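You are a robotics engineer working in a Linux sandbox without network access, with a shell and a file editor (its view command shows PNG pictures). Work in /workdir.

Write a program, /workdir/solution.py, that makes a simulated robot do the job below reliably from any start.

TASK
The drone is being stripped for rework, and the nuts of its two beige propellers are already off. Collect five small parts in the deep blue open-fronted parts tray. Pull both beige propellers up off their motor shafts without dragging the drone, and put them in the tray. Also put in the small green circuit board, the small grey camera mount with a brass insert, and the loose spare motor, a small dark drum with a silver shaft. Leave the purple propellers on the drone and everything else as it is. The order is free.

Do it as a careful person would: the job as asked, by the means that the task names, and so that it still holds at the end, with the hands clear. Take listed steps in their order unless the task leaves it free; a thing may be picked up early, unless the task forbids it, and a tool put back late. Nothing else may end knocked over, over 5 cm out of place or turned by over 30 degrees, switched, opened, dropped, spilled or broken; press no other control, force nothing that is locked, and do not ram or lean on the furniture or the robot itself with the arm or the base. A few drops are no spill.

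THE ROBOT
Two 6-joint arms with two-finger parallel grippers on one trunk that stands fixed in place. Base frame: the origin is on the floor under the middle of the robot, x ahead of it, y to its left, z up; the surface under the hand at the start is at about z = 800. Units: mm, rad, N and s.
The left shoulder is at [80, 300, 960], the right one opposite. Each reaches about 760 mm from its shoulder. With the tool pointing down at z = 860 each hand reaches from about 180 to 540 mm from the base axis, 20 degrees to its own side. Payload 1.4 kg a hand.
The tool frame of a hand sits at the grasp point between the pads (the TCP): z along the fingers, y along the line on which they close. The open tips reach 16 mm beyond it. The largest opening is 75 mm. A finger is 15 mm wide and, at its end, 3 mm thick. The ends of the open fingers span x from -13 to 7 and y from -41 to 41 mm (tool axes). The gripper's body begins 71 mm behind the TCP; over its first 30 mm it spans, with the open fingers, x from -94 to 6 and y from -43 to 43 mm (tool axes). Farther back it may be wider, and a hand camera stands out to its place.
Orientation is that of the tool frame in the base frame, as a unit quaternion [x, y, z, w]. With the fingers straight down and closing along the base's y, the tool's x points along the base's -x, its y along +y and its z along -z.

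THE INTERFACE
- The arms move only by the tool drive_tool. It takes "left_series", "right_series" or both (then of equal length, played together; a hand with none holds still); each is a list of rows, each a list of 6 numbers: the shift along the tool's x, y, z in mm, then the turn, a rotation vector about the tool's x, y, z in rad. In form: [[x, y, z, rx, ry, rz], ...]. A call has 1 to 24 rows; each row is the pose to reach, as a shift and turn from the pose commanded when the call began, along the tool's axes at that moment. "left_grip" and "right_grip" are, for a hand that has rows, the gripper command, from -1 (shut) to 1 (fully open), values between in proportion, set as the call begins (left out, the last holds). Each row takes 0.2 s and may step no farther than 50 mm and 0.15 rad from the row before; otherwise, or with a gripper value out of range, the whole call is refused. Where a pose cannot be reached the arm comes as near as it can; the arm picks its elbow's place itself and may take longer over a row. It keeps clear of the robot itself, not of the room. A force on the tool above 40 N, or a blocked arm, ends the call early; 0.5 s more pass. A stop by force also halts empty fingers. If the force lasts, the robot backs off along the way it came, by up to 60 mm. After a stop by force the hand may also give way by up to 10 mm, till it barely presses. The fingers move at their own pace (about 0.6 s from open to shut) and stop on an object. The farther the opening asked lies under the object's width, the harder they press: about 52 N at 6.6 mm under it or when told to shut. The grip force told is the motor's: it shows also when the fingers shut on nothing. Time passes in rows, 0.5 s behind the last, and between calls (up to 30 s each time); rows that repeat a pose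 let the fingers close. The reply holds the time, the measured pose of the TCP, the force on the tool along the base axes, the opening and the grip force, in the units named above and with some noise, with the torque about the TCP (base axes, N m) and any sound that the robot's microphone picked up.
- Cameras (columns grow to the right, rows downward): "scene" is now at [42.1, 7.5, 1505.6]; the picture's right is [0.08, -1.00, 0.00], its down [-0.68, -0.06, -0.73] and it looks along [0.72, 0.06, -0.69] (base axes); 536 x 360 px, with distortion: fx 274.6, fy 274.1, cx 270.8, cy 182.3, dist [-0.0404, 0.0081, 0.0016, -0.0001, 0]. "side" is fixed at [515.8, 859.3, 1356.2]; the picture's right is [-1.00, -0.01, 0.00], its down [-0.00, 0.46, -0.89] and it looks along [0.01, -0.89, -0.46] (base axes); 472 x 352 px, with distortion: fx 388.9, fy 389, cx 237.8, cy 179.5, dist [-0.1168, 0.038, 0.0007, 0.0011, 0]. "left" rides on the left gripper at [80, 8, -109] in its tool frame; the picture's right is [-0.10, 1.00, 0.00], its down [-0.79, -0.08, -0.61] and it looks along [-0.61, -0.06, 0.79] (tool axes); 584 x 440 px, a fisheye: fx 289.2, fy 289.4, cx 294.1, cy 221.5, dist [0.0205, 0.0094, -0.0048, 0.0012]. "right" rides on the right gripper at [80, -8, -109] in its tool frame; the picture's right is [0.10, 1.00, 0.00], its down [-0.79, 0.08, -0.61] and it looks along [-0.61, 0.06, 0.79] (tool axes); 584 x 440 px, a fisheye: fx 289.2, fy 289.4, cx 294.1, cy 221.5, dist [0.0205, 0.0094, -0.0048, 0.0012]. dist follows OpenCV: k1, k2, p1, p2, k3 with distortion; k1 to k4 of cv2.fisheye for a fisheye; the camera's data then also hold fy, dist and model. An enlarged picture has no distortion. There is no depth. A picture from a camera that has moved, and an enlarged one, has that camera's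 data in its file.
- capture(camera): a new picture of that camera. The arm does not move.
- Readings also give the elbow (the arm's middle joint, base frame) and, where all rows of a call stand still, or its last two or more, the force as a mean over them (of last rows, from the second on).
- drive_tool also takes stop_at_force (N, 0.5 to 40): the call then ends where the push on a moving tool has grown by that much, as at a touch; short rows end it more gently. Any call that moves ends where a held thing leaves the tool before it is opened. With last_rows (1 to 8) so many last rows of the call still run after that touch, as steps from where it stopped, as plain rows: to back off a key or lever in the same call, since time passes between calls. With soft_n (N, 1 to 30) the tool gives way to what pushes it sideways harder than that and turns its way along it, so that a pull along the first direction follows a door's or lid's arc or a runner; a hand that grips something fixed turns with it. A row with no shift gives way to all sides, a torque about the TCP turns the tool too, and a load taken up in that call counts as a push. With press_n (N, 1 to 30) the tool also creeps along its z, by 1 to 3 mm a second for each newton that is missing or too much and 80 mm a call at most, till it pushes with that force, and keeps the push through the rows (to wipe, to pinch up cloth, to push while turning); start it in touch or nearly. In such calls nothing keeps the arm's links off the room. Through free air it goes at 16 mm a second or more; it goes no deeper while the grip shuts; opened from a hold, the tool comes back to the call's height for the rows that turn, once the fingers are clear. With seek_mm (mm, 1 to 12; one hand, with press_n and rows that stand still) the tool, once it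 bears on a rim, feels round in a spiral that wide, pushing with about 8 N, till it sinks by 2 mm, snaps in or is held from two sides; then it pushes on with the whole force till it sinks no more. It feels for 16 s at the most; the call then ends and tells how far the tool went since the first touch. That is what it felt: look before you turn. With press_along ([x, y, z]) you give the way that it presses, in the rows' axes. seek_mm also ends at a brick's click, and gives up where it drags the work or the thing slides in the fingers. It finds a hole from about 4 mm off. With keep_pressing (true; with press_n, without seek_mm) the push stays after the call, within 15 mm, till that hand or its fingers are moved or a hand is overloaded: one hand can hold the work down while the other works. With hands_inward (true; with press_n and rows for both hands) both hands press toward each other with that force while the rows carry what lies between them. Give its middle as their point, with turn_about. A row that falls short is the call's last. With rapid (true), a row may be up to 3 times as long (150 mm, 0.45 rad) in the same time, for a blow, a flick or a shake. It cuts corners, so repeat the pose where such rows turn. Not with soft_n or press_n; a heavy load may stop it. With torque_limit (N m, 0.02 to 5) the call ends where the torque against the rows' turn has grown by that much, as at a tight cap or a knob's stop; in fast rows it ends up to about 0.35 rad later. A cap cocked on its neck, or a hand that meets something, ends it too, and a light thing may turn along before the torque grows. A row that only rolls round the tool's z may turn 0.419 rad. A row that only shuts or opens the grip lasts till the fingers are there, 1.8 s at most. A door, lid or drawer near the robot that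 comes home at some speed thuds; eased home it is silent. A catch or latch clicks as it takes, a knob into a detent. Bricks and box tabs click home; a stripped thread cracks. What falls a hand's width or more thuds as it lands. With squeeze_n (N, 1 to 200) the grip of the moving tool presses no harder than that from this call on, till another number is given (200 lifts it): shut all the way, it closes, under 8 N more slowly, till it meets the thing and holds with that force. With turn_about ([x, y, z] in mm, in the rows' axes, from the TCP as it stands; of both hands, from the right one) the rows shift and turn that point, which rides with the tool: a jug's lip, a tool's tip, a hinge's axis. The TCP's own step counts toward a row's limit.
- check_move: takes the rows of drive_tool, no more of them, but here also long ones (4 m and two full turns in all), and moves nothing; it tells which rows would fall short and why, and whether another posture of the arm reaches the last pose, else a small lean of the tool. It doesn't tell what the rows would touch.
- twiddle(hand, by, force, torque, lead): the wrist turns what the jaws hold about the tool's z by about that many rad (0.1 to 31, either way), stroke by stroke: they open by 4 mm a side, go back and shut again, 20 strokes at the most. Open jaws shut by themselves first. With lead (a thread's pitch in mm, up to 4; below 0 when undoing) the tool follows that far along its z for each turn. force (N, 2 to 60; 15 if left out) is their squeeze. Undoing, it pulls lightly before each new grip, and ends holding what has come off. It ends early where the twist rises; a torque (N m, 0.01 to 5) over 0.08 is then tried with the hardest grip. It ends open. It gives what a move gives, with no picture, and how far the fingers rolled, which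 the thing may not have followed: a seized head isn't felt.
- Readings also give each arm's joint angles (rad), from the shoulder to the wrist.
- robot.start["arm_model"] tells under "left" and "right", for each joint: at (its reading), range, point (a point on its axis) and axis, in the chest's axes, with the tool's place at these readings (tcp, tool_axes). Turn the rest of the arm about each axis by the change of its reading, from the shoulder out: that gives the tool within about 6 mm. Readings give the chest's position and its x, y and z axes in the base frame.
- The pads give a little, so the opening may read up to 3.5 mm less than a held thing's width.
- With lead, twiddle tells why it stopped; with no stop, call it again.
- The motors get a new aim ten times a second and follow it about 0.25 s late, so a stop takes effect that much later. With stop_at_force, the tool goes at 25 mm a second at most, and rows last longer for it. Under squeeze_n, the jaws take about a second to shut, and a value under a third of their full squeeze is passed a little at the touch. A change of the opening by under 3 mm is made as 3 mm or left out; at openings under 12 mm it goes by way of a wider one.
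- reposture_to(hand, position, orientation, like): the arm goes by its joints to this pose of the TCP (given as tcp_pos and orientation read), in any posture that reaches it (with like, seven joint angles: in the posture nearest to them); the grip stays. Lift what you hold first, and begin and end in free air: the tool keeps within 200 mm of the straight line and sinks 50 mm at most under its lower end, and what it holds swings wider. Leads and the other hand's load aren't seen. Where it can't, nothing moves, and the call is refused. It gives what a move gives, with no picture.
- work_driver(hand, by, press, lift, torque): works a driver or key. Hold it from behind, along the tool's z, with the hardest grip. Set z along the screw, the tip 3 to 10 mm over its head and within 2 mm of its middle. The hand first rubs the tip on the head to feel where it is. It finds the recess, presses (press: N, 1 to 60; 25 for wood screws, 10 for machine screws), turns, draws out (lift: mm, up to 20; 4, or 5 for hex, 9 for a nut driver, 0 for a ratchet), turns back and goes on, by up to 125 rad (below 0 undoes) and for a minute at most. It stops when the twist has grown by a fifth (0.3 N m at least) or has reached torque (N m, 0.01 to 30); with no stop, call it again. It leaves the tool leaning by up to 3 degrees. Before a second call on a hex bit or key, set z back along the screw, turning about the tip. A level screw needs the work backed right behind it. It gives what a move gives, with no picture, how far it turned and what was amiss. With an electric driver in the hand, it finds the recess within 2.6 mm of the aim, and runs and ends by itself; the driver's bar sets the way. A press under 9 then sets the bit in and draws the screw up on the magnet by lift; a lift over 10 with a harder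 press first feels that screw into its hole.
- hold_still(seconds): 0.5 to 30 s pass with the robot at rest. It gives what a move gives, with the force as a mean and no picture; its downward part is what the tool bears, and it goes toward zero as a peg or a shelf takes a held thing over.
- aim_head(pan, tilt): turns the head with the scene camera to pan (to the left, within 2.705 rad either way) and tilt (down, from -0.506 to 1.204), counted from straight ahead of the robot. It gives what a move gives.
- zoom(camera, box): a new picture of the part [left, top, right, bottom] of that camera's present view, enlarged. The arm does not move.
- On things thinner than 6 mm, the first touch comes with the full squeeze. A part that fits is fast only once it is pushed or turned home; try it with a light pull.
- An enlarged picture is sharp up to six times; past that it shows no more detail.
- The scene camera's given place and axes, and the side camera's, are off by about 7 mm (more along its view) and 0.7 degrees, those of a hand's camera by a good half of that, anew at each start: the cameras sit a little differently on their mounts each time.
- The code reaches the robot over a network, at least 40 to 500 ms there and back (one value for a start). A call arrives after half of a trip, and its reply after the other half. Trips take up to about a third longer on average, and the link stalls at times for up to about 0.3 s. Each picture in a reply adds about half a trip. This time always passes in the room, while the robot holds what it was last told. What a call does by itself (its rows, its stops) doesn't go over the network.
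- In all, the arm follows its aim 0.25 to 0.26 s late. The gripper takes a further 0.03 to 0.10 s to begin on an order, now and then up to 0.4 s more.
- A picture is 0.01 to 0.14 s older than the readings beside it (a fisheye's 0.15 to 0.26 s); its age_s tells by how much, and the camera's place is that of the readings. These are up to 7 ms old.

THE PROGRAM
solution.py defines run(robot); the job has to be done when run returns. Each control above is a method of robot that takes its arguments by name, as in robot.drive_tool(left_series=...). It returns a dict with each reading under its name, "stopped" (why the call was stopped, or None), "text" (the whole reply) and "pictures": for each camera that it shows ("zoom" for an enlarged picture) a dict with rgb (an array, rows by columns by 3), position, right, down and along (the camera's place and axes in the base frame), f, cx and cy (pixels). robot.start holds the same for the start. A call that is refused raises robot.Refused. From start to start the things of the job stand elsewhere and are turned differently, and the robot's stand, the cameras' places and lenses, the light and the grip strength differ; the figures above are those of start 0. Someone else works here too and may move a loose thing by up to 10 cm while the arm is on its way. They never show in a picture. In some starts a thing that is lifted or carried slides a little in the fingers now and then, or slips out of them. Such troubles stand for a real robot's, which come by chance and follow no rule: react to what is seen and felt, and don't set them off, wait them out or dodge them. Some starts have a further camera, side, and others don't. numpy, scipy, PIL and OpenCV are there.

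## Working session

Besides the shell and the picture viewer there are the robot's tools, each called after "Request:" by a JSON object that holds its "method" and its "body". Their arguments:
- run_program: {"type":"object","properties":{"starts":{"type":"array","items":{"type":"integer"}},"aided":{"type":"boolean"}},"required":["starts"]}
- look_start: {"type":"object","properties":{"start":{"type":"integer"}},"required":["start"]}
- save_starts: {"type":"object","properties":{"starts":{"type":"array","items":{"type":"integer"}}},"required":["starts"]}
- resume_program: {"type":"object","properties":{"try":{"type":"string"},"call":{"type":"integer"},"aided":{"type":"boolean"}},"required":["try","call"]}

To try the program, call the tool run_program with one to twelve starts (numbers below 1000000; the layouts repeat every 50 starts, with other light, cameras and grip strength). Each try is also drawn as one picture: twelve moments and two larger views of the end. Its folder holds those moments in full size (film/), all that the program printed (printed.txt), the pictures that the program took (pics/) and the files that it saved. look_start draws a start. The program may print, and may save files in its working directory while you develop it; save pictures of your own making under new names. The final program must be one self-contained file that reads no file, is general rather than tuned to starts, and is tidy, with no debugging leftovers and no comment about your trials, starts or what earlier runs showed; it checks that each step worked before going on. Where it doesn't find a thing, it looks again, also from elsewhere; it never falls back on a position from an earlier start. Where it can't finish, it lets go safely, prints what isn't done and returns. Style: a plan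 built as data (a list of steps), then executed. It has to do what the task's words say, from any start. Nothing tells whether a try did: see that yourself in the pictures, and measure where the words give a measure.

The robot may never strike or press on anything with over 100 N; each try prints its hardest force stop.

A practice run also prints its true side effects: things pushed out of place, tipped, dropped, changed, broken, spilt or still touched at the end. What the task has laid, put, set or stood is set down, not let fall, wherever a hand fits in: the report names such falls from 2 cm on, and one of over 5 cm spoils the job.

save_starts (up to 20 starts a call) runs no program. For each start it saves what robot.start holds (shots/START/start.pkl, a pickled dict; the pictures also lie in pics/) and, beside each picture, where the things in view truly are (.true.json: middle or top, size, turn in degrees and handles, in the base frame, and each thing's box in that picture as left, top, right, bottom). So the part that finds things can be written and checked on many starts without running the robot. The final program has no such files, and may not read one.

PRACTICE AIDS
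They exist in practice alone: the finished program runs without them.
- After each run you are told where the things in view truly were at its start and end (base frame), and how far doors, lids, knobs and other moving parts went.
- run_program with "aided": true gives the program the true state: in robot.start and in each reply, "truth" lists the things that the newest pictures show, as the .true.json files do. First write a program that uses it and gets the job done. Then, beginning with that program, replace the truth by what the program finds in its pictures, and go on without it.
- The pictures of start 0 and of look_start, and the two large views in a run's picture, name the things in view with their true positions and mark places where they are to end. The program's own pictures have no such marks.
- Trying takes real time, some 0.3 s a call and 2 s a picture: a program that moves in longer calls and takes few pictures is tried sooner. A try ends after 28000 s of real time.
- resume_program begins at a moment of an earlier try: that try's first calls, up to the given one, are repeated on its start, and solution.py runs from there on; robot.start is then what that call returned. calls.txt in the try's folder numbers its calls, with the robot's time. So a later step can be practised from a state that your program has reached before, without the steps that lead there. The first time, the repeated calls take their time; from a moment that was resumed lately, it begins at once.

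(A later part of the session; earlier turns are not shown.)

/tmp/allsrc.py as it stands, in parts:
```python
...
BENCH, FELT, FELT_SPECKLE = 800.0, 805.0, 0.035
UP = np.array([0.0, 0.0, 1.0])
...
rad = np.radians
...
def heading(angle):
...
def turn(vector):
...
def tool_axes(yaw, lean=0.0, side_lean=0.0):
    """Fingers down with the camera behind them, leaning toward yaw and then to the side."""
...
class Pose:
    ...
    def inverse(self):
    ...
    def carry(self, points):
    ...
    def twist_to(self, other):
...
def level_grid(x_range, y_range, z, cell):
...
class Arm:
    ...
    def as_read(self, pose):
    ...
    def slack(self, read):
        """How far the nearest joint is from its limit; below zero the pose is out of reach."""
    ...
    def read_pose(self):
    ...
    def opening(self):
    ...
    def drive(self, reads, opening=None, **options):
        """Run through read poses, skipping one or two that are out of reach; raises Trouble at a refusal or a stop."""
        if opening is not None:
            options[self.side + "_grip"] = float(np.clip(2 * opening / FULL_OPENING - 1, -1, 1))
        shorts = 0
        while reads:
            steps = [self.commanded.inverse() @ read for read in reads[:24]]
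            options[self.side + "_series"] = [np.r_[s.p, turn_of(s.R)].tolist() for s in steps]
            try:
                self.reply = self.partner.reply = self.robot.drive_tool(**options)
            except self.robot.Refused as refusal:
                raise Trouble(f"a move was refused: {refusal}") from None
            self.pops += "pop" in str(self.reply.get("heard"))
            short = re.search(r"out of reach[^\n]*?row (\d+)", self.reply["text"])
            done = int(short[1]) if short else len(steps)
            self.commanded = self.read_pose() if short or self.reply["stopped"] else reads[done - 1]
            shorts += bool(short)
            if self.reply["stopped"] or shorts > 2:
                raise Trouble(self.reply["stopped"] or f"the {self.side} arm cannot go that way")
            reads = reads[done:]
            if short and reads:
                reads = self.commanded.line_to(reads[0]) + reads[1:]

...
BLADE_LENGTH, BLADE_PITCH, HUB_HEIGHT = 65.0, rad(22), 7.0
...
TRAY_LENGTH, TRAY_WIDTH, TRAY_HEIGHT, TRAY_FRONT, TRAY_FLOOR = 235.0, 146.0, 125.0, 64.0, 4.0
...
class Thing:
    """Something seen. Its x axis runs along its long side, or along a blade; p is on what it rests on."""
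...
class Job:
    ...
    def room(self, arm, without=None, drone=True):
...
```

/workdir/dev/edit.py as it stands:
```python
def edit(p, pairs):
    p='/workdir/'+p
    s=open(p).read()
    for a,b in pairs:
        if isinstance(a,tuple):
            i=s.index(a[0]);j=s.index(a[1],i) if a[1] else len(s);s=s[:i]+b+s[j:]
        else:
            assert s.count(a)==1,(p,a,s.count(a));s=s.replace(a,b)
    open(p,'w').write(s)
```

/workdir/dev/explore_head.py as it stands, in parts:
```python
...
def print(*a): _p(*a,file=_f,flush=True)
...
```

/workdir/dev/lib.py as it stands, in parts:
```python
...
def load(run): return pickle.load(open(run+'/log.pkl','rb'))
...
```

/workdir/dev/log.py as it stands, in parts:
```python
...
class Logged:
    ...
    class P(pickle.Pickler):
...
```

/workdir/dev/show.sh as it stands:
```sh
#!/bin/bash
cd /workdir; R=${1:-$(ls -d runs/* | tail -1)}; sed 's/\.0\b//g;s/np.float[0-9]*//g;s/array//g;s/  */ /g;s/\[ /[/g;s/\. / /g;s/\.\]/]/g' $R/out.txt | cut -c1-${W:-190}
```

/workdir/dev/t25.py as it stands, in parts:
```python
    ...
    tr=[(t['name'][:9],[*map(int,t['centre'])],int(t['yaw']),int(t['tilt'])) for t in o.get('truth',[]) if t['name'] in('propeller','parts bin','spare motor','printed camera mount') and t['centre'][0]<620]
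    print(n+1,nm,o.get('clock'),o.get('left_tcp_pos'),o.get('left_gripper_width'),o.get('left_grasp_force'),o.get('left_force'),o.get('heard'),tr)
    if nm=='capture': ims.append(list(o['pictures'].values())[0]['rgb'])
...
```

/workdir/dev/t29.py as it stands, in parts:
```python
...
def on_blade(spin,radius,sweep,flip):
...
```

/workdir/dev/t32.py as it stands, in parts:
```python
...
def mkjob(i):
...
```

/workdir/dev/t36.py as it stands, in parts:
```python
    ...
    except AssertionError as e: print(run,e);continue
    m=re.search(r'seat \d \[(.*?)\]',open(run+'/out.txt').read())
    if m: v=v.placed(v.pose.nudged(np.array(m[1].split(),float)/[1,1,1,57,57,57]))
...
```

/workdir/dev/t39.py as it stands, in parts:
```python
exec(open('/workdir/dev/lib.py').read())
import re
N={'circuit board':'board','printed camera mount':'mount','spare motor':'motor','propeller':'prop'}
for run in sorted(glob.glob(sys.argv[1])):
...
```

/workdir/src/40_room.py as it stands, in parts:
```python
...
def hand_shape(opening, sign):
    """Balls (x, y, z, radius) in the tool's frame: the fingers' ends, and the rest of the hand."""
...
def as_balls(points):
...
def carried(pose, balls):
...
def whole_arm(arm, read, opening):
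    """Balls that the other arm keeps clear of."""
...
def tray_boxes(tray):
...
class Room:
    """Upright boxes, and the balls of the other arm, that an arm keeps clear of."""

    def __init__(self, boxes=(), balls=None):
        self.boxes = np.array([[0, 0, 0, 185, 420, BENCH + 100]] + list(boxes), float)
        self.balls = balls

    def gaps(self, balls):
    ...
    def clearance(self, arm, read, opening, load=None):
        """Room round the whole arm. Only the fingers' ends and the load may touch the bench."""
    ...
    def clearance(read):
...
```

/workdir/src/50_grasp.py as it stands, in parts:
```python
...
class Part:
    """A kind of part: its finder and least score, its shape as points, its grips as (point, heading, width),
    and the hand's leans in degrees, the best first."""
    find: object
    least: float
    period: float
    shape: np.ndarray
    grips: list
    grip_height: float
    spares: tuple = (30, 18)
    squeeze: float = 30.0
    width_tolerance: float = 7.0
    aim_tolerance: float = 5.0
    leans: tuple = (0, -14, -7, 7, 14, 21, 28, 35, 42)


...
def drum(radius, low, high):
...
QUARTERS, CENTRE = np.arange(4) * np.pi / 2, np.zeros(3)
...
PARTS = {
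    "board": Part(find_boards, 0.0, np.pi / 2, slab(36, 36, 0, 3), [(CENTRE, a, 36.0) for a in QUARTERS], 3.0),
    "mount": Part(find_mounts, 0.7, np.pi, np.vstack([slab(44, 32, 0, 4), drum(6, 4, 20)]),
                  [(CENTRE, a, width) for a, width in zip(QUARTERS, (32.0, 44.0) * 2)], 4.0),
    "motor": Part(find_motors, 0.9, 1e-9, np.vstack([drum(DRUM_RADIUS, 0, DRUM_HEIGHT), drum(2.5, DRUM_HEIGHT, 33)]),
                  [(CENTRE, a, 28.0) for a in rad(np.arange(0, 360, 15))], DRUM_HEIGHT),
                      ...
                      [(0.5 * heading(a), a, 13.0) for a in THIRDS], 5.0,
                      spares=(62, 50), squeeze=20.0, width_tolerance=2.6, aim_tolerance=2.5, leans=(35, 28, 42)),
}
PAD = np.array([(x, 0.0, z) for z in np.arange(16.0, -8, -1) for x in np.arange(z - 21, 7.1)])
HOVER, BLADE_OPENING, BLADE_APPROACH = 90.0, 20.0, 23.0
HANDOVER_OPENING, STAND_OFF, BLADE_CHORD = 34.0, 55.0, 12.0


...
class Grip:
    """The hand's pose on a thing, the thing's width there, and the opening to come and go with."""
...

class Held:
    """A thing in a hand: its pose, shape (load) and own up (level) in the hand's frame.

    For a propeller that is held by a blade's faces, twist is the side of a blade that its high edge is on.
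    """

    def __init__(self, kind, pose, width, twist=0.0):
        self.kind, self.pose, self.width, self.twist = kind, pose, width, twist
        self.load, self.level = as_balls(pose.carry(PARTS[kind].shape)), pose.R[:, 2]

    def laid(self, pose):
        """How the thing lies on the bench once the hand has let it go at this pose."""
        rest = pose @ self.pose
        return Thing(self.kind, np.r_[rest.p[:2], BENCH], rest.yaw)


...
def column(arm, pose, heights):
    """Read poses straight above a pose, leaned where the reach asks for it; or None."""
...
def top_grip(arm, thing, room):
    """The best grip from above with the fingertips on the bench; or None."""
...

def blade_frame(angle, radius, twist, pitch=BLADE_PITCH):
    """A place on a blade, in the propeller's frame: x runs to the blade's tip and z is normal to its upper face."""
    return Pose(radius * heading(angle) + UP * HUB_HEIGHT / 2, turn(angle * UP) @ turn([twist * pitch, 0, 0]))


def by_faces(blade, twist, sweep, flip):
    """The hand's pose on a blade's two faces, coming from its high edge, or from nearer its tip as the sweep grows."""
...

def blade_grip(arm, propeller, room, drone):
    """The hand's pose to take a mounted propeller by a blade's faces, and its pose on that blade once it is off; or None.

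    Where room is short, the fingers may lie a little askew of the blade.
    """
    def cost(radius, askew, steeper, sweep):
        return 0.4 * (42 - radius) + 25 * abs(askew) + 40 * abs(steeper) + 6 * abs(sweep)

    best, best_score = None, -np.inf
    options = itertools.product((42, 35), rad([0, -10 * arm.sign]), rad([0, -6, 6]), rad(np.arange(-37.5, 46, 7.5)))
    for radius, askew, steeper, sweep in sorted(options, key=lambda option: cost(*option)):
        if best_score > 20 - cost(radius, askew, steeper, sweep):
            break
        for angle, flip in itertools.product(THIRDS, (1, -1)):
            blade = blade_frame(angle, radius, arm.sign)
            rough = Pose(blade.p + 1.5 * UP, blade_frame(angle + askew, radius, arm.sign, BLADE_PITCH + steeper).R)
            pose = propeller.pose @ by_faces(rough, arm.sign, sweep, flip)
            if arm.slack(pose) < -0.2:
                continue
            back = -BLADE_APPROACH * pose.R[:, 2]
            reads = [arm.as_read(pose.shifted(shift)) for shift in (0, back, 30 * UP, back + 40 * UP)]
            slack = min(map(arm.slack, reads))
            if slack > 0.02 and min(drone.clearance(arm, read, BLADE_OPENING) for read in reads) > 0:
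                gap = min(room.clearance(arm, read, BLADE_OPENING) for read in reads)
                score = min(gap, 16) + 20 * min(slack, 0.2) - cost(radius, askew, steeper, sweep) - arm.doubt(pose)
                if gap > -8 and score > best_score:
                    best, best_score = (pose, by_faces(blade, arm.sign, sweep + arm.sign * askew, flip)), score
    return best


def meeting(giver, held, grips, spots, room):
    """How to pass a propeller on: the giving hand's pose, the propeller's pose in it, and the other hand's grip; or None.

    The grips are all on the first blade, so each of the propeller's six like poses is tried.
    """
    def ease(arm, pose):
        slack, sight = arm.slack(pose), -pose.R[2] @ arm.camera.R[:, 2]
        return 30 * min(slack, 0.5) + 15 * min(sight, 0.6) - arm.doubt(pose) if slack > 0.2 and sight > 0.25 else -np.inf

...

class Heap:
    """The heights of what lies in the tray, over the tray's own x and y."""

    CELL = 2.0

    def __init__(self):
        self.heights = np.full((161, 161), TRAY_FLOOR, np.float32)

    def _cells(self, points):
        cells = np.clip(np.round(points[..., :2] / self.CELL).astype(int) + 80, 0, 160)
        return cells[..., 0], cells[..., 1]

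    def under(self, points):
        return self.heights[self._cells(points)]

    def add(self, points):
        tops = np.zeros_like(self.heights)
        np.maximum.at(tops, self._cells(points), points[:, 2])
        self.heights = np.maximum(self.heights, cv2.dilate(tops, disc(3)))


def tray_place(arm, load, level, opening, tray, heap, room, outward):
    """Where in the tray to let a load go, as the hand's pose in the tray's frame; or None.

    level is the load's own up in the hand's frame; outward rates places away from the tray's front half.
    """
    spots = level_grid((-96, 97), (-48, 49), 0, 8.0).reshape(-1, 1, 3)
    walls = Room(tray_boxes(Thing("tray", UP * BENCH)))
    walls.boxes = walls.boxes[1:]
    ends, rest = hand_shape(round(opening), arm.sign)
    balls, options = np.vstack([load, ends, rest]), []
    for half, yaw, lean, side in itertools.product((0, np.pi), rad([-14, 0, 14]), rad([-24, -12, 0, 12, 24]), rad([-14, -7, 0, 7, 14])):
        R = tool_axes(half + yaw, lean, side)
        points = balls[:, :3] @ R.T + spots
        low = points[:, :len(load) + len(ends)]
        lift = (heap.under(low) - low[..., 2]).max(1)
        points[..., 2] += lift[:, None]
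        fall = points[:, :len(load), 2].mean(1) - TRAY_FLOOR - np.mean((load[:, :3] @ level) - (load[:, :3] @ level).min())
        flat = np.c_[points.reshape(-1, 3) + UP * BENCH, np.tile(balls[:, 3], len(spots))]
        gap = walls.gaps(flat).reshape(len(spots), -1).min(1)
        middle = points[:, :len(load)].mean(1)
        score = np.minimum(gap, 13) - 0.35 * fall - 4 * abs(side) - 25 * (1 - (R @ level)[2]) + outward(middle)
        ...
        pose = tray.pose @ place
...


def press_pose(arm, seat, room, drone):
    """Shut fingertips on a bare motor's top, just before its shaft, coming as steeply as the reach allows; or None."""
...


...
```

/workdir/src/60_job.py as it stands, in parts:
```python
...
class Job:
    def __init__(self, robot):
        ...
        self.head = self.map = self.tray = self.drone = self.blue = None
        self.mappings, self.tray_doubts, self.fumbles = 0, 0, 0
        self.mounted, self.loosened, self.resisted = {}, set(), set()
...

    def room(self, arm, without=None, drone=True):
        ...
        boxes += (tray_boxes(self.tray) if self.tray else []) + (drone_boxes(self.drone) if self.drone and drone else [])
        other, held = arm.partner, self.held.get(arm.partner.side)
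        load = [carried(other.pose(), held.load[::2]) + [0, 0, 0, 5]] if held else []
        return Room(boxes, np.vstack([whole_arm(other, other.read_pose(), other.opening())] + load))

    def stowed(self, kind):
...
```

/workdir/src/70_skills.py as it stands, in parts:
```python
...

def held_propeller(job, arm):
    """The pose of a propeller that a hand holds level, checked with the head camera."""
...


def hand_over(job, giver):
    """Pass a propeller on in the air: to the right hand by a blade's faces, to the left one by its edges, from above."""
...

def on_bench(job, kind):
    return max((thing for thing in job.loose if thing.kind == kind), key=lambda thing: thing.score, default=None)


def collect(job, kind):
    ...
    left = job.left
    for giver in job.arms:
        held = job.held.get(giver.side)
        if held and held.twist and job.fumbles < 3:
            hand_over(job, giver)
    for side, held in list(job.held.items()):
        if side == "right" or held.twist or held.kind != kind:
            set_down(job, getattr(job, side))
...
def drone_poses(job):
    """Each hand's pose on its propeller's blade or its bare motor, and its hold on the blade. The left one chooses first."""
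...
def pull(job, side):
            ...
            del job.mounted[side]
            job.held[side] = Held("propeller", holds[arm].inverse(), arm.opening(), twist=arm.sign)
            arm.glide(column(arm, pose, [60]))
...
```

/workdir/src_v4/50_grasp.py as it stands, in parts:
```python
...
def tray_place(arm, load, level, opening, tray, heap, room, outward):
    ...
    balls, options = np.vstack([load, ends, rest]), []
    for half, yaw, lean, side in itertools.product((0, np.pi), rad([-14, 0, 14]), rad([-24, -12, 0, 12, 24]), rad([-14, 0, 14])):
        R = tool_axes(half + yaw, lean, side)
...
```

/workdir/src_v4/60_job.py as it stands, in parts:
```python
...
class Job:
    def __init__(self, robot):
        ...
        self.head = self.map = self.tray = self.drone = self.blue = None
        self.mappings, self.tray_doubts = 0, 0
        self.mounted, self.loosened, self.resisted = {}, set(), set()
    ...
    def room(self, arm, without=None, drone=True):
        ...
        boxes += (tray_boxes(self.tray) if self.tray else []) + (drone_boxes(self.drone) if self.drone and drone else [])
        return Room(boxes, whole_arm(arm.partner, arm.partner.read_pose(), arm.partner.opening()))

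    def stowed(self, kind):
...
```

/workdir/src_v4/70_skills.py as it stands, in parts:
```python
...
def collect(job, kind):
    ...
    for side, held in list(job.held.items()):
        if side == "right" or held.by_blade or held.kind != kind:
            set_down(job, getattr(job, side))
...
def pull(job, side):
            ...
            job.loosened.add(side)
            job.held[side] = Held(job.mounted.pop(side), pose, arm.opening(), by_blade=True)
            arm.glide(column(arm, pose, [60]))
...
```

```bash
cd /workdir; cat dev/t39.py; cat > /tmp/a.py <<'E'
exec(open('/workdir/dev/lib.py').read())
import re
for R in sorted(glob.glob('/workdir/runs/027_*')):
    st,log=load(R);txt=open(R+'/out.txt').read().split('\n')
    kind=None
    for l in txt:
        m=re.match(r'\[(\d+)\] grip (\w+)',l)
        if m: kind=m[2]
        m=re.match(r'\[(\d+)\] shut ([\d.]+) (\[[^\]]*\]) T',l)
        if m and kind=='propeller' and float(m[2])>10:
            n=int(m[1])-1;t0=log[n][2]['clock'];row=[]
            for name,kw,o in log[n:n+40]:
                if 'left_grip' in kw and o is not log[n][2]: row.append('open');break
                if name!='drive_tool' : continue
                w=o['left_gripper_width'];row.append(f"{o['clock']-t0:.0f}s:{w}")
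                if w<1: break
            print(R[-2:],m[3].replace('  ',' '),' '.join(row)[:170])
E
python3 /tmp/a.py
```

```text
exec(open('/workdir/dev/lib.py').read())
import re
N={'circuit board':'board','printed camera mount':'mount','spare motor':'motor','propeller':'prop'}
for run in sorted(glob.glob(sys.argv[1])):
    st,log=load(run);print('==',run)
    for side in('left','right'):
        cur=None
        for n,(nm,kw,o) in enumerate(log):
            if side+'_tcp_pos' not in o: continue
            P=Pose(np.array(o[side+'_tcp_pos']),Rotation.from_quat(o[side+'_orientation']).as_matrix())
            w=o[side+'_gripper_width'];f=o[side+'_grasp_force']
            ts=[t for t in o.get('truth',[]) if t['name'] in N and np.linalg.norm(np.array(t['centre'])-P.p)<65]
            hold=f>5 and w>.2 and ts
            if hold:
                t=min(ts,key=lambda t:np.linalg.norm(np.array(t['centre'])-P.p))
                if cur is None: cur=dict(k=N[t['name']],n=n+1,t=o['clock'],w=[],tilt=[],f=f,z=[])
                cur['w'].append(w);cur['tilt'].append(int(t['tilt']));cur['z'].append(int(t['centre'][2]-P.p[2]))
            elif cur and (ts or f<5 or w<=.2):
                drop='left the tool' in str(o.get('stopped'))
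                if cur['k']!='prop' or cur['w'][0]>5 or drop: print(f" {side[0]} {cur['k']:5s} [{cur['n']}] {o['clock']-cur['t']:4.0f}s f{cur['f']:.0f} w {cur['w'][0]}..{cur['w'][-1]} dz",cur['z'],'tilt',cur['tilt'][:4],'DROP' if drop else '')
                cur=None
50 [-3.  0.6 2.8] 0s:11.2 2s:11.0 7s:11.0 8s:11.0 11s:11.0 12s:11.0 14s:11.0 open
50 [-1.8 0.9 2.3] 0s:12.8 2s:12.8 10s:12.8 15s:12.8 33s:12.6 39s:12.6 57s:12.6 59s:12.6 61s:12.6 63s:12.6 64s:12.6 open
51 [-1.9 -1.6 1.9] 0s:11.2 3s:11.2 13s:11.2 16s:11.2 19s:11.2 21s:11.2 23s:11.2 open
51 [-2.3 -2.2 2.3] 0s:12.8 3s:12.8 10s:12.8 14s:12.8 16s:12.8 18s:12.8 20s:12.8 open
52 [-1.1 -0.3 -0.5] 0s:11.2 2s:0.0
52 [ 0.1 -2.3 -0.7] 0s:11.2 2s:11.2 13s:11.2 14s:11.2 20s:11.2 37s:0.0
52 [-0.6 -1.7 -0.1] 0s:11.2 2s:11.2 9s:11.2 15s:11.2 35s:11.2 37s:11.2 39s:11.2 40s:11.2 42s:11.2 open
52 [-2.6 -1.9 2.5] 0s:12.8 2s:12.8 9s:12.8 11s:12.8 14s:11.2 15s:11.2 17s:11.2 open
53 [-2.2 -3.3 2.3] 0s:11.2 2s:11.0 8s:11.0 11s:11.0 13s:11.0 15s:11.0 16s:11.0 open
53 [-3. -1.7 3. ] 0s:11.2 2s:11.2 8s:0.0
53 [-0.7 -2.7 0.5] 0s:11.2 2s:11.2 10s:11.2 12s:11.2 15s:11.2 17s:11.2 18s:11.2 open
54 [-1.2 -0.6 1.3] 0s:11.1 2s:11.1 10s:11.1 11s:11.1 14s:11.1 15s:11.1 16s:11.1 open
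54 [ 0.4 -1.3 1.1] 0s:11.4 2s:11.1 10s:11.1 12s:11.1 14s:11.1 16s:11.1 17s:11.1 open
55 [-0.3 0.7 -0.6] 0s:11.0 2s:11.0 10s:11.0 11s:11.0 13s:11.0 15s:11.0 16s:11.0 18s:11.0 open
55 [-3.7 -0.5 2.5] 0s:11.2 2s:11.2 8s:11.2 9s:11.2 12s:11.2 13s:11.2 14s:11.2 open
56 [-1.7 -0.1 1.7] 0s:11.3 2s:11.2 9s:11.2 11s:11.2 13s:11.2 15s:11.2 16s:11.2 open
56 [-2.4 0.6 1.2] 0s:12.8 3s:12.8 9s:12.4 11s:12.4 13s:12.4 15s:12.4 16s:12.4 open
57 [ 0.8 -1.6 -2.5] 0s:11.3 2s:11.3 8s:11.3 10s:11.3 13s:11.3 14s:11.3 15s:11.3 open
57 [-1.6 -0.4 2.3] 0s:12.9 2s:12.9 7s:12.9 9s:12.9 11s:12.9 13s:12.9 14s:12.9 open
66 [ 0. -0.2 1. ] 0s:11.2 2s:11.2 10s:11.2 12s:11.2 14s:11.2 16s:11.2 17s:11.2 open
66 [-3.2 0.1 2.6] 0s:11.5 2s:11.5 9s:11.5 10s:11.5 13s:11.5 14s:11.5 15s:11.5 open
69 [-2. -0.5 1.6] 0s:11.2 2s:11.2 10s:11.2 13s:11.2 15s:11.2 17s:11.2 18s:11.2 open
69 [-3. -0.8 2.2] 0s:12.6 2s:12.6 11s:12.6 14s:0.0
75 [-2.1 -0.8 1.5] 0s:11.1 2s:11.1 10s:0.0
75 [-2.2 -2.1 2.7] 0s:12.6 2s:12.6 7s:12.6 9s:12.6 11s:12.6 13s:12.6 14s:12.6 open
76 [-3. -1. 2.] 0s:11.2 2s:11.2 8s:11.2 10s:11.2 12s:11.2 13s:11.2 15s:11.2 open
76 [0.3 1. 0.2] 0s:12.5 2s:12.5 11s:12.5 13s:12.5 15s:12.5 17s:12.5 19s:12.5 20s:12.5 open
```

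```bash
cd /workdir; cat > /tmp/a.py <<'E'
exec(open('/workdir/dev/lib.py').read())
st,log=load('/workdir/runs/027_start50')
for n in range(23,36):
    name,kw,o=log[n];print(n+1,name,len(kw.get('left_series',[])),o.get('clock'),o.get('left_tcp_pos'))
# did the tray ever change place in the logged runs?
for R in sorted(glob.glob('/workdir/runs/02[3-7]_*')):
    try: st,log=load(R)
    except Exception: continue
    last=None
    for n,(name,kw,o) in enumerate(log):
        t=[t for t in o.get('truth',[]) if t['name']=='parts bin']
        if t:
            c=np.array(t[0]['centre'])
            if last is not None and np.linalg.norm(c-last)>8: print(R[-12:],'call',n+1,last,c)
            last=c
E
python3 /tmp/a.py | head -50; grep -h "TROUBLE" runs/02[5-7]_*/out.txt | sed 's/\[[0-9]*\] //' | sort | uniq -c | sort -rn | head -30
```

```text
24 drive_tool 6 41.0 [585.2, 4.5, 816.5]
25 drive_tool 8 44.5 [586.9, 4.3, 816.8]
26 drive_tool 9 46.9 [581.2, 6.9, 898.8]
27 drive_tool 19 53.5 [478.5, 283.5, 980.2]
28 capture 0 None None
29 capture 0 None None
30 drive_tool 1 55.1 [476.2, 287.8, 977.5]
31 drive_tool 9 57.5 [473.1, 286.8, 875.8]
32 drive_tool 4 58.8 [473.4, 286.8, 834.5]
33 drive_tool 4 60.2 [474.3, 288.0, 825.2]
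34 drive_tool 5 61.8 [476.3, 288.8, 824.8]
35 drive_tool 13 65.0 [475.3, 288.1, 977.4]
36 drive_tool 14 69.0 [415.7, -10.7, 911.3]
/025_start21 call 79 [475. 402. 862.] [438. 451. 862.]
     22 TROUBLE no room on the bench for the propeller
     18 TROUBLE the fingers missed the propeller
      7 TROUBLE the tray does not seem to be where it was
      5 TROUBLE the mount is not where it was
      4 TROUBLE the right hand has no way to the propeller
      3 TROUBLE stopped in row 4 (left hand): the held thing left the tool; the commanded pose is now the measured one
      2 TROUBLE the tray is not to be seen
      2 TROUBLE the left propeller does not come off
      2 TROUBLE the left fingers missed the blade
      2 TROUBLE the left arm cannot go that way
      2 TROUBLE stopped in row 9 (left hand): the held thing left the tool; the commanded pose is now the measured one
      2 TROUBLE stopped in row 15 (left hand): the held thing left the tool; the commanded pose is now the measured one
      2 TROUBLE stopped in row 13 (left hand): the held thing left the tool; the commanded pose is now the measured one
      2 TROUBLE something keeps the right hand from the blade
      1 TROUBLE the propeller is not where it was
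      1 TROUBLE stopped in row 7 (left hand): the held thing left the tool; the commanded pose is now the measured one
      1 TROUBLE stopped in row 5 (left hand): the held thing left the tool; the commanded pose is now the measured one
      1 TROUBLE stopped in row 3 (left hand): the held thing left the tool; the commanded pose is now the measured one
      1 TROUBLE stopped in row 1 (left hand): the held thing left the tool; the commanded pose is now the measured one
```

```bash
cd /workdir; W=150 dev/show.sh runs/025_start21 | grep -v glide | awk -F'[][]' '$2>=66 && $2<=100' | head -40; cat > /tmp/a.py <<'E'
exec(open('/workdir/dev/lib.py').read())
st,log=load('/workdir/runs/025_start21')
for n in range(66,84):
    name,kw,o=log[n];t=[t['centre'] for t in o.get('truth',[]) if t['name']=='parts bin'];print(n+1,name,len(kw.get('left_series',[])),o.get('clock'),o.get('left_tcp_pos'),o.get('left_force'),t)
E
python3 /tmp/a.py; grep -l "left the tool" runs/02[3-7]_*/out.txt
```

```text
[67] back T[450, 228, 804, -83, 0]
[78] survey [487.7 396.4 800 ] 343 0.97 ('mount', ([523.2, 1.8, 800 ]), 147, 1.91) ('motor', ([429.5, 138.5, 800 ]), 0, 1.81) ('motor', ([200., 583., 
[78] TRIAL 2 left
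[78] grip propeller left lean 7 13 63 29
[80] fix left [1.4 1.6 3.1 0.1 1 0.5] 156
[80] seen propeller (([-1., -1., 0]), 0, 0.94)
[82] fix left [-0.1 1 1.7 -0 0.4 -0.1] 136
[82] seen propeller (([-0.2, 0.4, 0 ]), 0, 0.96)
[84] down [0 1.5 0.6] T[450, 228, 804, -83, 0]
[85] shut 11.2 [0.8 -1.4 0.5] T[448, 232, 804, -81, 0]
[86] RESULT 2 left lean 7 open 63 w 11.2 up 11.2 T[448, 231, 852, -81, 0]
[92] fix left [0.1 -1.2 -1.1 -0.2 0 -0.1] 179
[92] seen propeller (([0.2, 2.8, 0 ]), 2, 0.94)
[92] TRIAL -3 left
[92] grip propeller left lean 14 13 75 31
[94] fix left [1.1 0.4 -0.4 0.1 -0.3 0.3] 143
[94] seen propeller (([0.1, -0.7, 0 ]), 0, 0.92)
[96] fix left [-0 -0.6 2 0.1 0.2 -0.1] 116
[96] seen propeller (([-0.5, -0 , 0 ]), 0, 0.96)
[98] down [-1 1 -0.3] T[451, 231, 804, -81, 0]
[99] shut 11.2 [0.1 -1.8 0.1] T[446, 239, 804, -80, 0]
[100] RESULT -3 left lean 14 open 75 w 11.2 up 11.2 T[448, 239, 852, -80, 1]
67 drive_tool 0 107.0 [367.3, 454.8, 1298.2] [3.2, 0.3, 2.1] [[475.0, 402.0, 862.0]]
68 drive_tool 0 108.5 [367.2, 454.8, 1298.2] [2.5, 0.8, 1.2] [[475.0, 402.0, 862.0]]
69 drive_tool 0 113.8 [367.1, 454.8, 1298.1] [1.6, -0.1, 1.4] [[475.0, 402.0, 862.0]]
70 capture 0 None None None [[475.0, 402.0, 862.0]]
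71 zoom 0 None None None [[475.0, 402.0, 862.0]]
72 zoom 0 None None None [[475.0, 402.0, 862.0]]
73 zoom 0 None None None [[475.0, 402.0, 862.0]]
74 zoom 0 None None None [[475.0, 402.0, 862.0]]
75 zoom 0 None None None [[475.0, 402.0, 862.0]]
76 zoom 0 None None None [[475.0, 402.0, 862.0]]
77 zoom 0 None None None [[475.0, 402.0, 862.0]]
78 zoom 0 None None None [[475.0, 402.0, 862.0]]
79 drive_tool 22 130.3 [446.3, 243.4, 912.2] [-4.9, 2.6, -0.9] [[438.0, 451.0, 862.0]]
80 capture 0 None None None [[438.0, 451.0, 862.0]]
81 drive_tool 5 133.2 [446.8, 239.5, 859.9] [1.2, -0.3, 2.3] [[438.0, 451.0, 862.0]]
82 capture 0 None None None [[438.0, 451.0, 862.0]]
83 drive_tool 5 136.1 [446.9, 239.7, 830.3] [-0.4, -0.5, 1.0] [[438.0, 451.0, 862.0]]
84 drive_tool 6 137.9 [447.6, 239.5, 815.4] [3.1, -1.4, 5.6] [[438.0, 451.0, 862.0]]
runs/023_start2/out.txt
runs/025_start13/out.txt
runs/025_start3/out.txt
runs/025_start5/out.txt
runs/025_start6/out.txt
runs/026_start0/out.txt
runs/026_start11/out.txt
runs/026_start13/out.txt
runs/026_start6/out.txt
runs/027_start52/out.txt
runs/027_start53/out.txt
runs/027_start69/out.txt
runs/027_start75/out.txt
```

```bash
cd /workdir; cp -r src src_handover; cat > /tmp/e.py <<'E'
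exec(open('/workdir/dev/edit.py').read())
edit('src/50_grasp.py',[
(('class Held:','    def laid('),'''class Held:
    """A thing in a hand: its pose, shape (load) and own up (level) in the hand's frame."""

    def __init__(self, kind, pose, width, by_blade=False):
        self.kind, self.pose, self.width, self.by_blade = kind, pose, width, by_blade
        self.load, self.level = as_balls(pose.carry(PARTS[kind].shape)), pose.R[:, 2]

'''),
(('def blade_frame(','def blade_grip('),'''def on_blade(point, angle, pitch, sweep, flip, sign):
    """The hand's pose on the two faces of a blade with this heading and pitch, coming from its high edge."""
    y, z = flip * UP, np.array([-np.sin(sweep), -sign * np.cos(sweep), 0])
    R = turn(angle * UP) @ turn([sign * pitch, 0, 0]) @ np.array([np.cross(y, z), y, z]).T
    return Pose(point + UP * HUB_HEIGHT / 2 - R @ [-1, 0, 5], R)


'''),
('''            blade = blade_frame(angle, radius, arm.sign)
            rough = Pose(blade.p + 1.5 * UP, blade_frame(angle + askew, radius, arm.sign, BLADE_PITCH + steeper).R)
            pose = propeller.pose @ by_faces(rough, arm.sign, sweep, flip)
''','''            point = radius * heading(angle)
            pose = propeller.pose @ on_blade(point + 1.5 * UP, angle + askew, BLADE_PITCH + steeper, sweep, flip, arm.sign)
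'''),
('''                    best, best_score = (pose, by_faces(blade, arm.sign, sweep + arm.sign * askew, flip)), score
''','''                    best = pose, on_blade(point, angle, BLADE_PITCH, sweep - arm.sign * askew, flip, arm.sign)
                    best_score = score
'''),
(('def meeting(','class Heap'),''),
('HANDOVER_OPENING, STAND_OFF, BLADE_CHORD = 34.0, 55.0, 12.0\n',''),
("rad([-14, -7, 0, 7, 14])):","rad([-14, 0, 14])):"),
])
edit('src/60_job.py',[("self.mappings, self.tray_doubts, self.fumbles = 0, 0, 0","self.mappings, self.tray_doubts = 0, 0"),
('''        other, held = arm.partner, self.held.get(arm.partner.side)
        load = [carried(other.pose(), held.load[::2]) + [0, 0, 0, 5]] if held else []
        return Room(boxes, np.vstack([whole_arm(other, other.read_pose(), other.opening())] + load))
''','''        return Room(boxes, whole_arm(arm.partner, arm.partner.read_pose(), arm.partner.opening()))
''')])
edit('src/70_skills.py',[(('def held_propeller(','def on_bench('),''),
('''    for giver in job.arms:
        held = job.held.get(giver.side)
        if held and held.twist and job.fumbles < 3:
            hand_over(job, giver)
''',''),("held.twist or","held.by_blade or"),("twist=arm.sign)","by_blade=True)")])
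E
python3 /tmp/e.py
cat > dev/t41.py <<'E'
import sys
__name__='x'
exec(open('/workdir/dev/t32.py').read())
for i in (1,6,16):
    job,L=mkjob(i);P,H=drone_poses(job)
    print(i,[np.degrees((job.mounted[a.side].pose@H[a]).twist_to(P[a])[3:]) for a in job.arms])
E
python3 dev/t41.py; python3 - <<'E'
import json,glob
for f in glob.glob('/workdir/shots/0/pics/000_scene.true.json'):
    for t in json.load(open(f))['things']:
        if t['name'] in('parts bin','printed camera mount','spare motor','circuit board'): print(t)
E
ls runs/027_start50 runs/027_start50/film | head -60
```

```text
1 [array([-3.4,  5. ,  0. ]), array([0., 0., 0.])]
6 [array([ 5.7, -3.7, -0.5]), array([0., 0., 0.])]
16 [array([-3.4,  5. ,  0. ]), array([0., 0., 0.])]
{'name': 'parts bin', 'centre': [478.0, 302.0, 862.0], 'size': [150.0, 235.0, 125.0], 'yaw': 167.0, 'tilt': 0, 'foot_top_z': [800.0, 925.0], 'handles': [[504.0, 413.0, 865.0]], 'box': [153, 195, 230, 279]}
{'name': 'spare motor', 'centre': [594.0, 6.0, 802.0], 'size': [26.0, 26.0, 3.0], 'yaw': -168.0, 'tilt': 0, 'foot_top_z': [800.0, 803.0]}
{'name': 'circuit board', 'centre': [473.0, -12.0, 801.0], 'size': [36.0, 36.0, 3.0], 'yaw': -137.0, 'tilt': 0, 'foot_top_z': [800.0, 803.0], 'box': [282, 250, 299, 264]}
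{'name': 'printed camera mount', 'centre': [415.0, -11.0, 807.0], 'size': [44.0, 32.0, 14.0], 'yaw': 52.0, 'tilt': 0, 'foot_top_z': [800.0, 814.0], 'box': [280, 267, 298, 284]}
{'name': 'circuit board', 'centre': [650.0, 390.0, 806.0], 'size': [36.0, 36.0, 3.0], 'yaw': -82.0, 'tilt': 0, 'foot_top_z': [805.0, 808.0]}
runs/027_start50:
calls.txt
ck_113.pkl
ck_149.pkl
ck_18.pkl
ck_191.pkl
ck_231.pkl
ck_244.pkl
ck_35.pkl
ck_52.pkl
ck_70.pkl
film
film.png
log.pkl
out.txt
pics
printed.txt
solution.py

runs/027_start50/film:
00_0s.png
01_12s.png
02_54s.png
03_81s.png
04_114s.png
05_144s.png
06_199s.png
07_237s.png
08_306s.png
09_366s.png
10_431s.png
11_448s.png
```

```bash
cd /workdir; cat > /tmp/e.py <<'E'
exec(open('/workdir/dev/edit.py').read())
edit('src/50_grasp.py',[
(('def tray_place(','def press_pose('),'''def tray_place(arm, held, tray, heap, room):
    """Where in the tray to let a part go, as the hand's pose in the tray's frame; or None.

    The small parts go to the front end, which leaves the rest of the floor to the propellers.
    """
    load, opening = held.load[:, :3], held.width + RELEASE
    all_spots = level_grid((-96, 97), (-48, 49), 0, 8.0).reshape(-1, 1, 3)
    walls = Room(tray_boxes(Thing("tray", UP * BENCH)), trunk=False)
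    ends, rest = hand_shape(round(opening), arm.sign)
    balls, options = np.vstack([held.load, ends, rest]), []
    for half, yaw, lean, side in itertools.product((0, np.pi), rad([-14, 0, 14]), rad(np.arange(-24, 37, 12)), rad([-14, 0, 14])):
        R = tool_axes(half + yaw, lean, side)
        tilt = np.arccos(min((R @ held.level)[2], 1))
        if tilt > rad(32) or arm.slack(tray.pose @ Pose(20 * UP, R)) < -0.3:
            continue
        rough = carried(Pose(np.array([0, 0, BENCH + 40]), R), balls[::9])
        spots = all_spots[walls.gaps((rough + np.pad(all_spots, ((0, 0), (0, 0), (0, 1)))).reshape(-1, 4)).reshape(-1, len(rough)).min(1) > 2]
        points = balls[:, :3] @ R.T + spots
        low = points[:, :len(load) + len(ends)]
        lift = (heap.under(low) - low[..., 2]).max(1)
        points[..., 2] += lift[:, None]
        middle = points[:, :len(load)].mean(1)
        fall = middle[:, 2] - TRAY_FLOOR - np.mean(load @ held.level - (load @ held.level).min())
        flat = np.c_[points.reshape(-1, 3) + UP * BENCH, np.tile(balls[:, 3], len(spots))]
        gap = walls.gaps(flat).reshape(-1, len(balls)).min(1)
        score = np.minimum(gap, 13) - 0.5 * fall - 4 * abs(side) - 12 * tilt ** 2 + PARTS[held.kind].to_front * middle[:, 0]
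        options += [(score[i], gap[i], Pose(spots[i, 0] + UP * lift[i], R)) for i in np.flatnonzero(gap > 7)]
    for _, gap, place in sorted(options, key=lambda option: -option[0]):
        pose = tray.pose @ place
        reads = column(arm, pose, np.arange(0, TRAY_HEIGHT + 30, 12)) if arm.slack(arm.as_read(pose)) > 0.05 else None
        if reads and all(room.clearance(arm, read, opening, held.load) > min(gap, 13) - 3 for read in reads):
            return place
    return None


'''),
("    aim_tolerance: float = 5.0\n","    aim_tolerance: float = 5.0\n    to_front: float = 0.1\n"),
("aim_tolerance=2.5, leans","aim_tolerance=2.5, to_front=0.0, leans"),
("HOVER, BLADE_OPENING, BLADE_APPROACH = 90.0, 20.0, 23.0","HOVER, RELEASE, BLADE_OPENING, BLADE_APPROACH = 90.0, 14.0, 20.0, 23.0"),
("drum(6, 4, 20)","drum(6, 4, 15)"),
])
edit('src/40_room.py',[('''    def __init__(self, boxes=(), balls=None):
        self.boxes = np.array([[0, 0, 0, 185, 420, BENCH + 100]] + list(boxes), float)
''','''    def __init__(self, boxes=(), balls=None, trunk=True):
        self.boxes = np.array([[0, 0, 0, 185, 420, BENCH + 100]] * trunk + list(boxes), float)
''')])
E
python3 /tmp/e.py
cat > dev/t42.py <<'E'
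import sys
__name__='x'
exec(open('/workdir/dev/t32.py').read())
for i in map(int,sys.argv[1:]) if len(sys.argv)>1 else range(29):
    job,L=mkjob(i);out=[f"{i:2d}"];a=job.left
    job.loose=[replace(L[k],p=np.r_[L[k].p[:2],800]) for k in('motor','mount','board') if k in L]
    tt=0
    for n,t in enumerate(list(job.loose)+[None,None]):
        if t is None:
            t=Thing('propeller',np.array([430.,20,800]),0);R=tool_axes(0,rad(35));pad=PAD@R.T;tip=pad[:,2].min();m=pad[pad[:,2]<tip+5].mean(0)
            g=Grip(Pose(t.p-[m[0],m[1],tip],R),12,0,0)
        else:
            g=top_grip(a,t,job.room(a,t));job.loose=[o for o in job.loose if o is not t]
            if not g: out.append(t.kind[:3]+' R');t=replace(t,p=np.array([430.,20,800]));g=top_grip(a,t,Room())
        held=Held(t.kind,g.pose.inverse()@t.pose,g.width);t0=time.process_time()
        pl=tray_place(a,held,job.tray,job.heap,job.room(a));tt=max(tt,time.process_time()-t0)
        if not pl: out.append('NONE');continue
        P=pl@held.pose;job.heap.add(pl.carry(held.load[:,:3]))
        out.append(f"{t.kind[:3]} {P.p[0]:.0f},{P.p[1]:.0f} h{P.p[2]-4:.0f} t{np.degrees(np.arccos(min(1,P.R[2,2]))):.0f} g{job.room(a).clearance(a,job.tray.pose@pl,g.width+14,held.load):.0f}")
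    print(' | '.join(out),f'{tt:.1f}s',flush=True)
E
python3 dev/t42.py
```

```text
 0 | mot 75,0 h1 t6 g13 | mou 32,-0 h0 t0 g15 | boa 32,-0 h15 t0 g13 | pro -17,0 h11 t11 g11 | pro 43,-9 h18 t1 g10 0.6s
 1 | mot 79,0 h2 t8 g13 | mou 31,0 h1 t2 g9 | boa -20,0 h4 t12 g12 | pro -17,0 h12 t11 g11 | pro 43,-9 h20 t1 g10 0.7s
 2 | mot 77,-0 h1 t5 g14 | mou 33,-0 h1 t2 g12 | boa -1,0 h5 t2 g13 | pro 11,0 h9 t1 g11 | pro 43,0 h16 t1 g11 0.6s
 3 | mot 76,0 h0 t0 g17 | mou 30,-0 h2 t5 g15 | boa -17,0 h1 t2 g13 | pro 3,0 h8 t1 g10 | pro 3,0 h15 t1 g11 0.7s
 4 | mou 76,0 h2 t6 g9 | boa 60,0 h16 t10 g9 | pro -50,0 h24 t23 g11 | pro -31,0 h30 t11 g11 0.4s
 5 | mot 63,0 h3 t12 g9 | mou R | mou -20,0 h3 t12 g9 | boa -57,0 h6 t2 g13 | pro -39,0 h22 t11 g8 | pro -31,0 h29 t11 g11 0.7s
 6 | mot 74,0 h0 t2 g17 | mou 30,0 h2 t4 g15 | boa -4,0 h8 t10 g13 | pro 3,0 h12 t1 g11 | pro 43,0 h17 t1 g11 0.3s
 7 | mot 59,0 h1 t3 g15 | mou 12,0 h2 t6 g15 | boa 33,-0 h21 t2 g13 | pro -17,0 h11 t11 g11 | pro -17,0 h19 t11 g11 0.3s
 8 | mot 77,0 h0 t1 g13 | mou 40,-0 h0 t0 g9 | boa 7,0 h3 t11 g13 | pro 11,-9 h10 t1 g10 | pro 43,-9 h15 t1 g10 0.6s
 9 | mot 74,0 h0 t2 g17 | mou 32,0 h0 t0 g9 | boa 32,-0 h15 t0 g13 | pro -17,0 h11 t11 g11 | pro 11,0 h18 t1 g11 0.2s
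10 | mot 76,-0 h0 t0 g17 | mou 16,0 h5 t18 g9 | boa 50,-0 h18 t7 g13 | pro -17,0 h11 t11 g11 | pro -17,0 h19 t11 g11 0.8s
11 | mot 79,0 h2 t8 g13 | mou 5,0 h4 t14 g8 | boa -36,-0 h4 t12 g12 | pro -39,0 h28 t11 g11 | pro -23,0 h33 t11 g11 0.2s
12 | mot 79,0 h3 t12 g15 | mou 8,-0 h3 t9 g15 | boa 42,-0 h17 t7 g13 | pro 3,9 h19 t1 g9 | pro 3,9 h26 t1 g10 0.4s
13 | mou 61,0 h1 t3 g15 | boa 24,-0 h6 t0 g13 | pro 11,0 h9 t1 g11 | pro 35,0 h15 t1 g11 0.2s
14 | mot 76,-0 h0 t0 g17 | mou 30,-0 h2 t5 g15 | boa -2,0 h7 t4 g13 | pro -17,0 h11 t11 g11 | pro 43,9 h18 t1 g10 0.5s
15 | mot 76,-0 h0 t0 g17 | mou 36,0 h2 t6 g9 | boa -2,0 h3 t4 g12 | pro 11,0 h7 t1 g11 | pro 11,0 h14 t1 g11 0.6s
16 | mot 61,-0 h1 t4 g15 | mou R | mou 16,-0 h0 t0 g15 | boa 15,-0 h16 t7 g13 | pro -17,0 h18 t11 g11 | pro 35,0 h24 t1 g11 0.3s
17 | mot 71,0 h3 t12 g17 | mou 8,-0 h3 t9 g15 | boa 32,-0 h19 t0 g13 | pro 3,9 h22 t1 g10 | pro 3,9 h29 t1 g10 0.6s
18 | mot 71,0 h2 t9 g17 | mou R | mou 24,-0 h0 t0 g15 | boa 24,-0 h15 t0 g13 | pro -17,0 h13 t11 g11 | pro 35,0 h19 t1 g11 0.3s
19 | mot R | mot 63,0 h3 t12 g17 | mou R | mou 16,-0 h0 t0 g15 | boa 16,-0 h15 t0 g13 | pro 7,8 h20 t11 g9 | pro -17,8 h22 t11 g10 0.7s
20 | mot 79,-0 h2 t8 g13 | mou -21,0 h5 t19 g9 | boa -60,0 h4 t12 g11 | pro -39,0 h24 t11 g9 | pro -31,0 h31 t11 g11 0.4s
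21 | mot 63,0 h3 t12 g9 | mou 4,0 h8 t21 g10 | boa -44,-0 h4 t12 g11 | pro -31,8 h28 t11 g10 | pro -23,0 h35 t11 g11 0.3s
22 | mot 64,0 h3 t14 g17 | mou 18,-0 h6 t16 g15 | boa -28,0 h4 t12 g12 | pro -25,0 h12 t11 g7 | pro 35,-9 h20 t1 g10 0.7s
23 | mot 69,-0 h0 t2 g17 | mou 28,20 h6 t12 g10 | boa -10,0 h9 t3 g13 | pro -17,0 h15 t11 g11 | pro 43,9 h22 t1 g10 0.8s
24 | mot 45,0 h1 t6 g15 | mou R | mou -3,0 h5 t12 g14 | boa 83,-0 h7 t23 g8 | pro 19,0 h19 t1 g11 | pro -5,0 h25 t1 g11 0.4s
25 | mot 45,0 h1 t6 g15 | mou 82,-0 h7 t16 g9 | boa 5,-0 h4 t12 g13 | pro 11,0 h8 t1 g11 | pro 11,0 h16 t1 g11 0.2s
26 | mot 76,0 h0 t0 g17 | mou 36,-0 h2 t6 g9 | boa -3,0 h5 t12 g13 | pro 11,0 h9 t1 g11 | pro 19,0 h16 t1 g11 0.4s
27 | mot 76,-0 h0 t0 g17 | mou 36,0 h2 t6 g9 | boa -2,-0 h3 t4 g12 | pro 11,0 h7 t1 g11 | pro 11,0 h14 t1 g11 0.3s
28 | mot 76,0 h0 t0 g17 | mou 28,0 h2 t6 g15 | boa -10,0 h5 t3 g13 | pro 3,0 h8 t1 g10 | pro 3,0 h15 t1 g11 0.4s
```

```bash
cd /workdir; cat > /tmp/e.py <<'E'
exec(open('/workdir/dev/edit.py').read())
edit('src/50_grasp.py',[
('''    def add(self, points):
        tops = np.zeros_like(self.heights)
''','''    def add(self, thing):
        points = thing.pose.carry(PARTS[thing.kind].shape) - BENCH * UP
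        points[:, 2] += np.median(self.under(points))
        tops = np.zeros_like(self.heights)
'''),
('''[(CENTRE, a, 36.0) for a in QUARTERS], 3.0),''','''[(CENTRE, a, 36.0) for a in QUARTERS], 3.0, to_front=-0.05),'''),
("The small parts go to the front end, which leaves the rest of the floor to the propellers.","The tall parts go to the front end, which leaves the rest of the floor to the flat ones."),
('''        """How the thing lies on the bench once the hand has let it go at this pose."""''','''        """How the thing lies, at the bench's level, once the hand has let it go at this pose."""'''),
])
edit('dev/t42.py',[("job.heap.add(pl.carry(held.load[:,:3]))","job.heap.add(held.laid(pl))")])
E
python3 /tmp/e.py; python3 dev/t42.py
```

```text
 0 | mot 75,0 h1 t6 g13 | mou 32,-0 h0 t0 g15 | boa -68,0 h4 t12 g12 | pro 11,-9 h4 t1 g10 | pro 11,-9 h7 t1 g10 0.6s
 1 | mot 79,0 h2 t8 g13 | mou 39,0 h1 t2 g9 | boa -68,0 h4 t12 g12 | pro 11,-9 h4 t1 g10 | pro 11,-9 h7 t1 g10 0.7s
 2 | mot 77,-0 h1 t5 g14 | mou 33,-0 h1 t2 g12 | boa -67,0 h4 t14 g13 | pro 11,0 h4 t1 g11 | pro 11,0 h7 t1 g11 0.6s
 3 | mot 76,0 h0 t0 g17 | mou 30,-0 h2 t5 g15 | boa -25,0 h1 t2 g13 | pro 3,0 h4 t1 g9 | pro 3,0 h10 t1 g10 0.7s
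 4 | mou 76,0 h2 t6 g9 | boa -67,0 h4 t14 g13 | pro -50,0 h24 t23 g11 | pro -34,0 h26 t23 g11 0.5s
 5 | mot 63,0 h3 t12 g9 | mou R | mou -20,0 h3 t12 g9 | boa -57,0 h3 t2 g12 | pro -42,0 h27 t23 g11 | pro -50,0 h33 t23 g11 1.0s
 6 | mot 74,0 h0 t2 g17 | mou 30,0 h2 t4 g15 | boa -12,0 h7 t10 g13 | pro 3,0 h4 t1 g9 | pro 3,0 h10 t1 g10 0.5s
 7 | mot 59,0 h1 t3 g15 | mou 12,0 h2 t6 g15 | boa 14,0 h18 t14 g13 | pro -17,0 h11 t11 g11 | pro 27,0 h15 t1 g11 0.5s
 8 | mot 77,0 h0 t1 g13 | mou 40,-0 h0 t0 g9 | boa 7,0 h3 t11 g13 | pro 11,-9 h4 t1 g10 | pro 19,-9 h10 t1 g10 0.8s
 9 | mot 74,0 h0 t2 g17 | mou 32,0 h0 t0 g9 | boa -3,0 h8 t12 g13 | pro 3,0 h4 t1 g9 | pro 3,0 h10 t1 g10 0.4s
10 | mot 76,-0 h0 t0 g17 | mou 16,0 h5 t18 g9 | boa -66,0 h2 t7 g11 | pro 43,9 h13 t1 g10 | pro 43,9 h13 t1 g10 1.0s
11 | mot 79,0 h2 t8 g13 | mou 5,0 h4 t14 g8 | boa -68,-0 h4 t12 g12 | pro -39,0 h24 t11 g10 | pro -39,0 h24 t11 g10 0.5s
12 | mot 79,0 h3 t12 g15 | mou 8,-0 h3 t9 g15 | boa -66,0 h2 t7 g11 | pro 3,9 h15 t1 g7 | pro 3,9 h15 t1 g7 1.1s
13 | mou 61,0 h1 t3 g15 | boa -3,0 h4 t12 g13 | pro 19,0 h3 t1 g11 | pro 35,0 h7 t1 g11 0.3s
14 | mot 76,-0 h0 t0 g17 | mou 30,-0 h2 t5 g15 | boa -2,0 h3 t4 g12 | pro -17,0 h11 t11 g11 | pro 11,9 h14 t1 g10 1.1s
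15 | mot 76,-0 h0 t0 g17 | mou 36,0 h2 t6 g9 | boa -2,0 h3 t4 g12 | pro 11,0 h4 t1 g11 | pro 11,0 h10 t1 g11 1.0s
16 | mot 61,-0 h1 t4 g15 | mou R | mou 16,-0 h0 t0 g15 | boa -24,-0 h13 t31 g13 | pro -17,0 h11 t11 g11 | pro 27,0 h15 t1 g11 0.6s
17 | mot 71,0 h3 t12 g17 | mou 8,-0 h3 t9 g15 | boa -68,0 h4 t12 g12 | pro 3,9 h15 t1 g7 | pro 3,9 h15 t1 g7 1.0s
18 | mot 71,0 h2 t9 g17 | mou R | mou 24,-0 h0 t0 g15 | boa -22,0 h7 t24 g12 | pro 3,0 h4 t1 g9 | pro 3,0 h10 t1 g10 0.6s
19 | mot R | mot 63,0 h3 t12 g17 | mou R | mou 16,-0 h0 t0 g15 | boa -68,0 h4 t12 g12 | pro 39,8 h18 t11 g8 | pro 31,8 h20 t11 g9 1.1s
20 | mot 79,-0 h2 t8 g13 | mou -21,0 h5 t19 g9 | boa -68,0 h4 t12 g12 | pro -42,0 h27 t23 g11 | pro -50,0 h33 t23 g11 0.7s
21 | mot 63,0 h3 t12 g9 | mou 4,0 h8 t21 g10 | boa -68,-0 h4 t12 g12 | pro -39,0 h23 t11 g8 | pro -39,0 h23 t11 g8 0.5s
22 | mot 64,0 h3 t14 g17 | mou 18,-0 h6 t16 g15 | boa -68,0 h4 t12 g12 | pro 35,-9 h13 t1 g10 | pro 35,-9 h13 t1 g10 1.3s
23 | mot 69,-0 h0 t2 g17 | mou 28,20 h6 t12 g10 | boa -10,0 h5 t3 g13 | pro -17,0 h11 t11 g11 | pro 11,9 h14 t1 g10 1.3s
24 | mot 45,0 h1 t6 g15 | mou R | mou -3,0 h5 t12 g14 | boa -17,0 h14 t11 g13 | pro 11,0 h15 t1 g11 | pro 11,0 h15 t1 g11 0.8s
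25 | mot 45,0 h1 t6 g15 | mou 85,-0 h8 t28 g8 | boa -3,-0 h4 t12 g13 | pro 11,0 h3 t1 g11 | pro 11,0 h9 t1 g11 0.3s
26 | mot 76,0 h0 t0 g17 | mou 36,-0 h2 t6 g9 | boa -3,0 h5 t12 g13 | pro 11,0 h4 t1 g11 | pro 11,0 h10 t1 g11 0.7s
27 | mot 76,-0 h0 t0 g17 | mou 36,0 h2 t6 g9 | boa -2,-0 h3 t4 g12 | pro 11,0 h4 t1 g11 | pro 11,0 h10 t1 g11 0.6s
28 | mot 76,0 h0 t0 g17 | mou 28,0 h2 t6 g15 | boa -10,0 h5 t3 g13 | pro 3,0 h4 t1 g9 | pro 3,0 h10 t1 g10 1.1s
```

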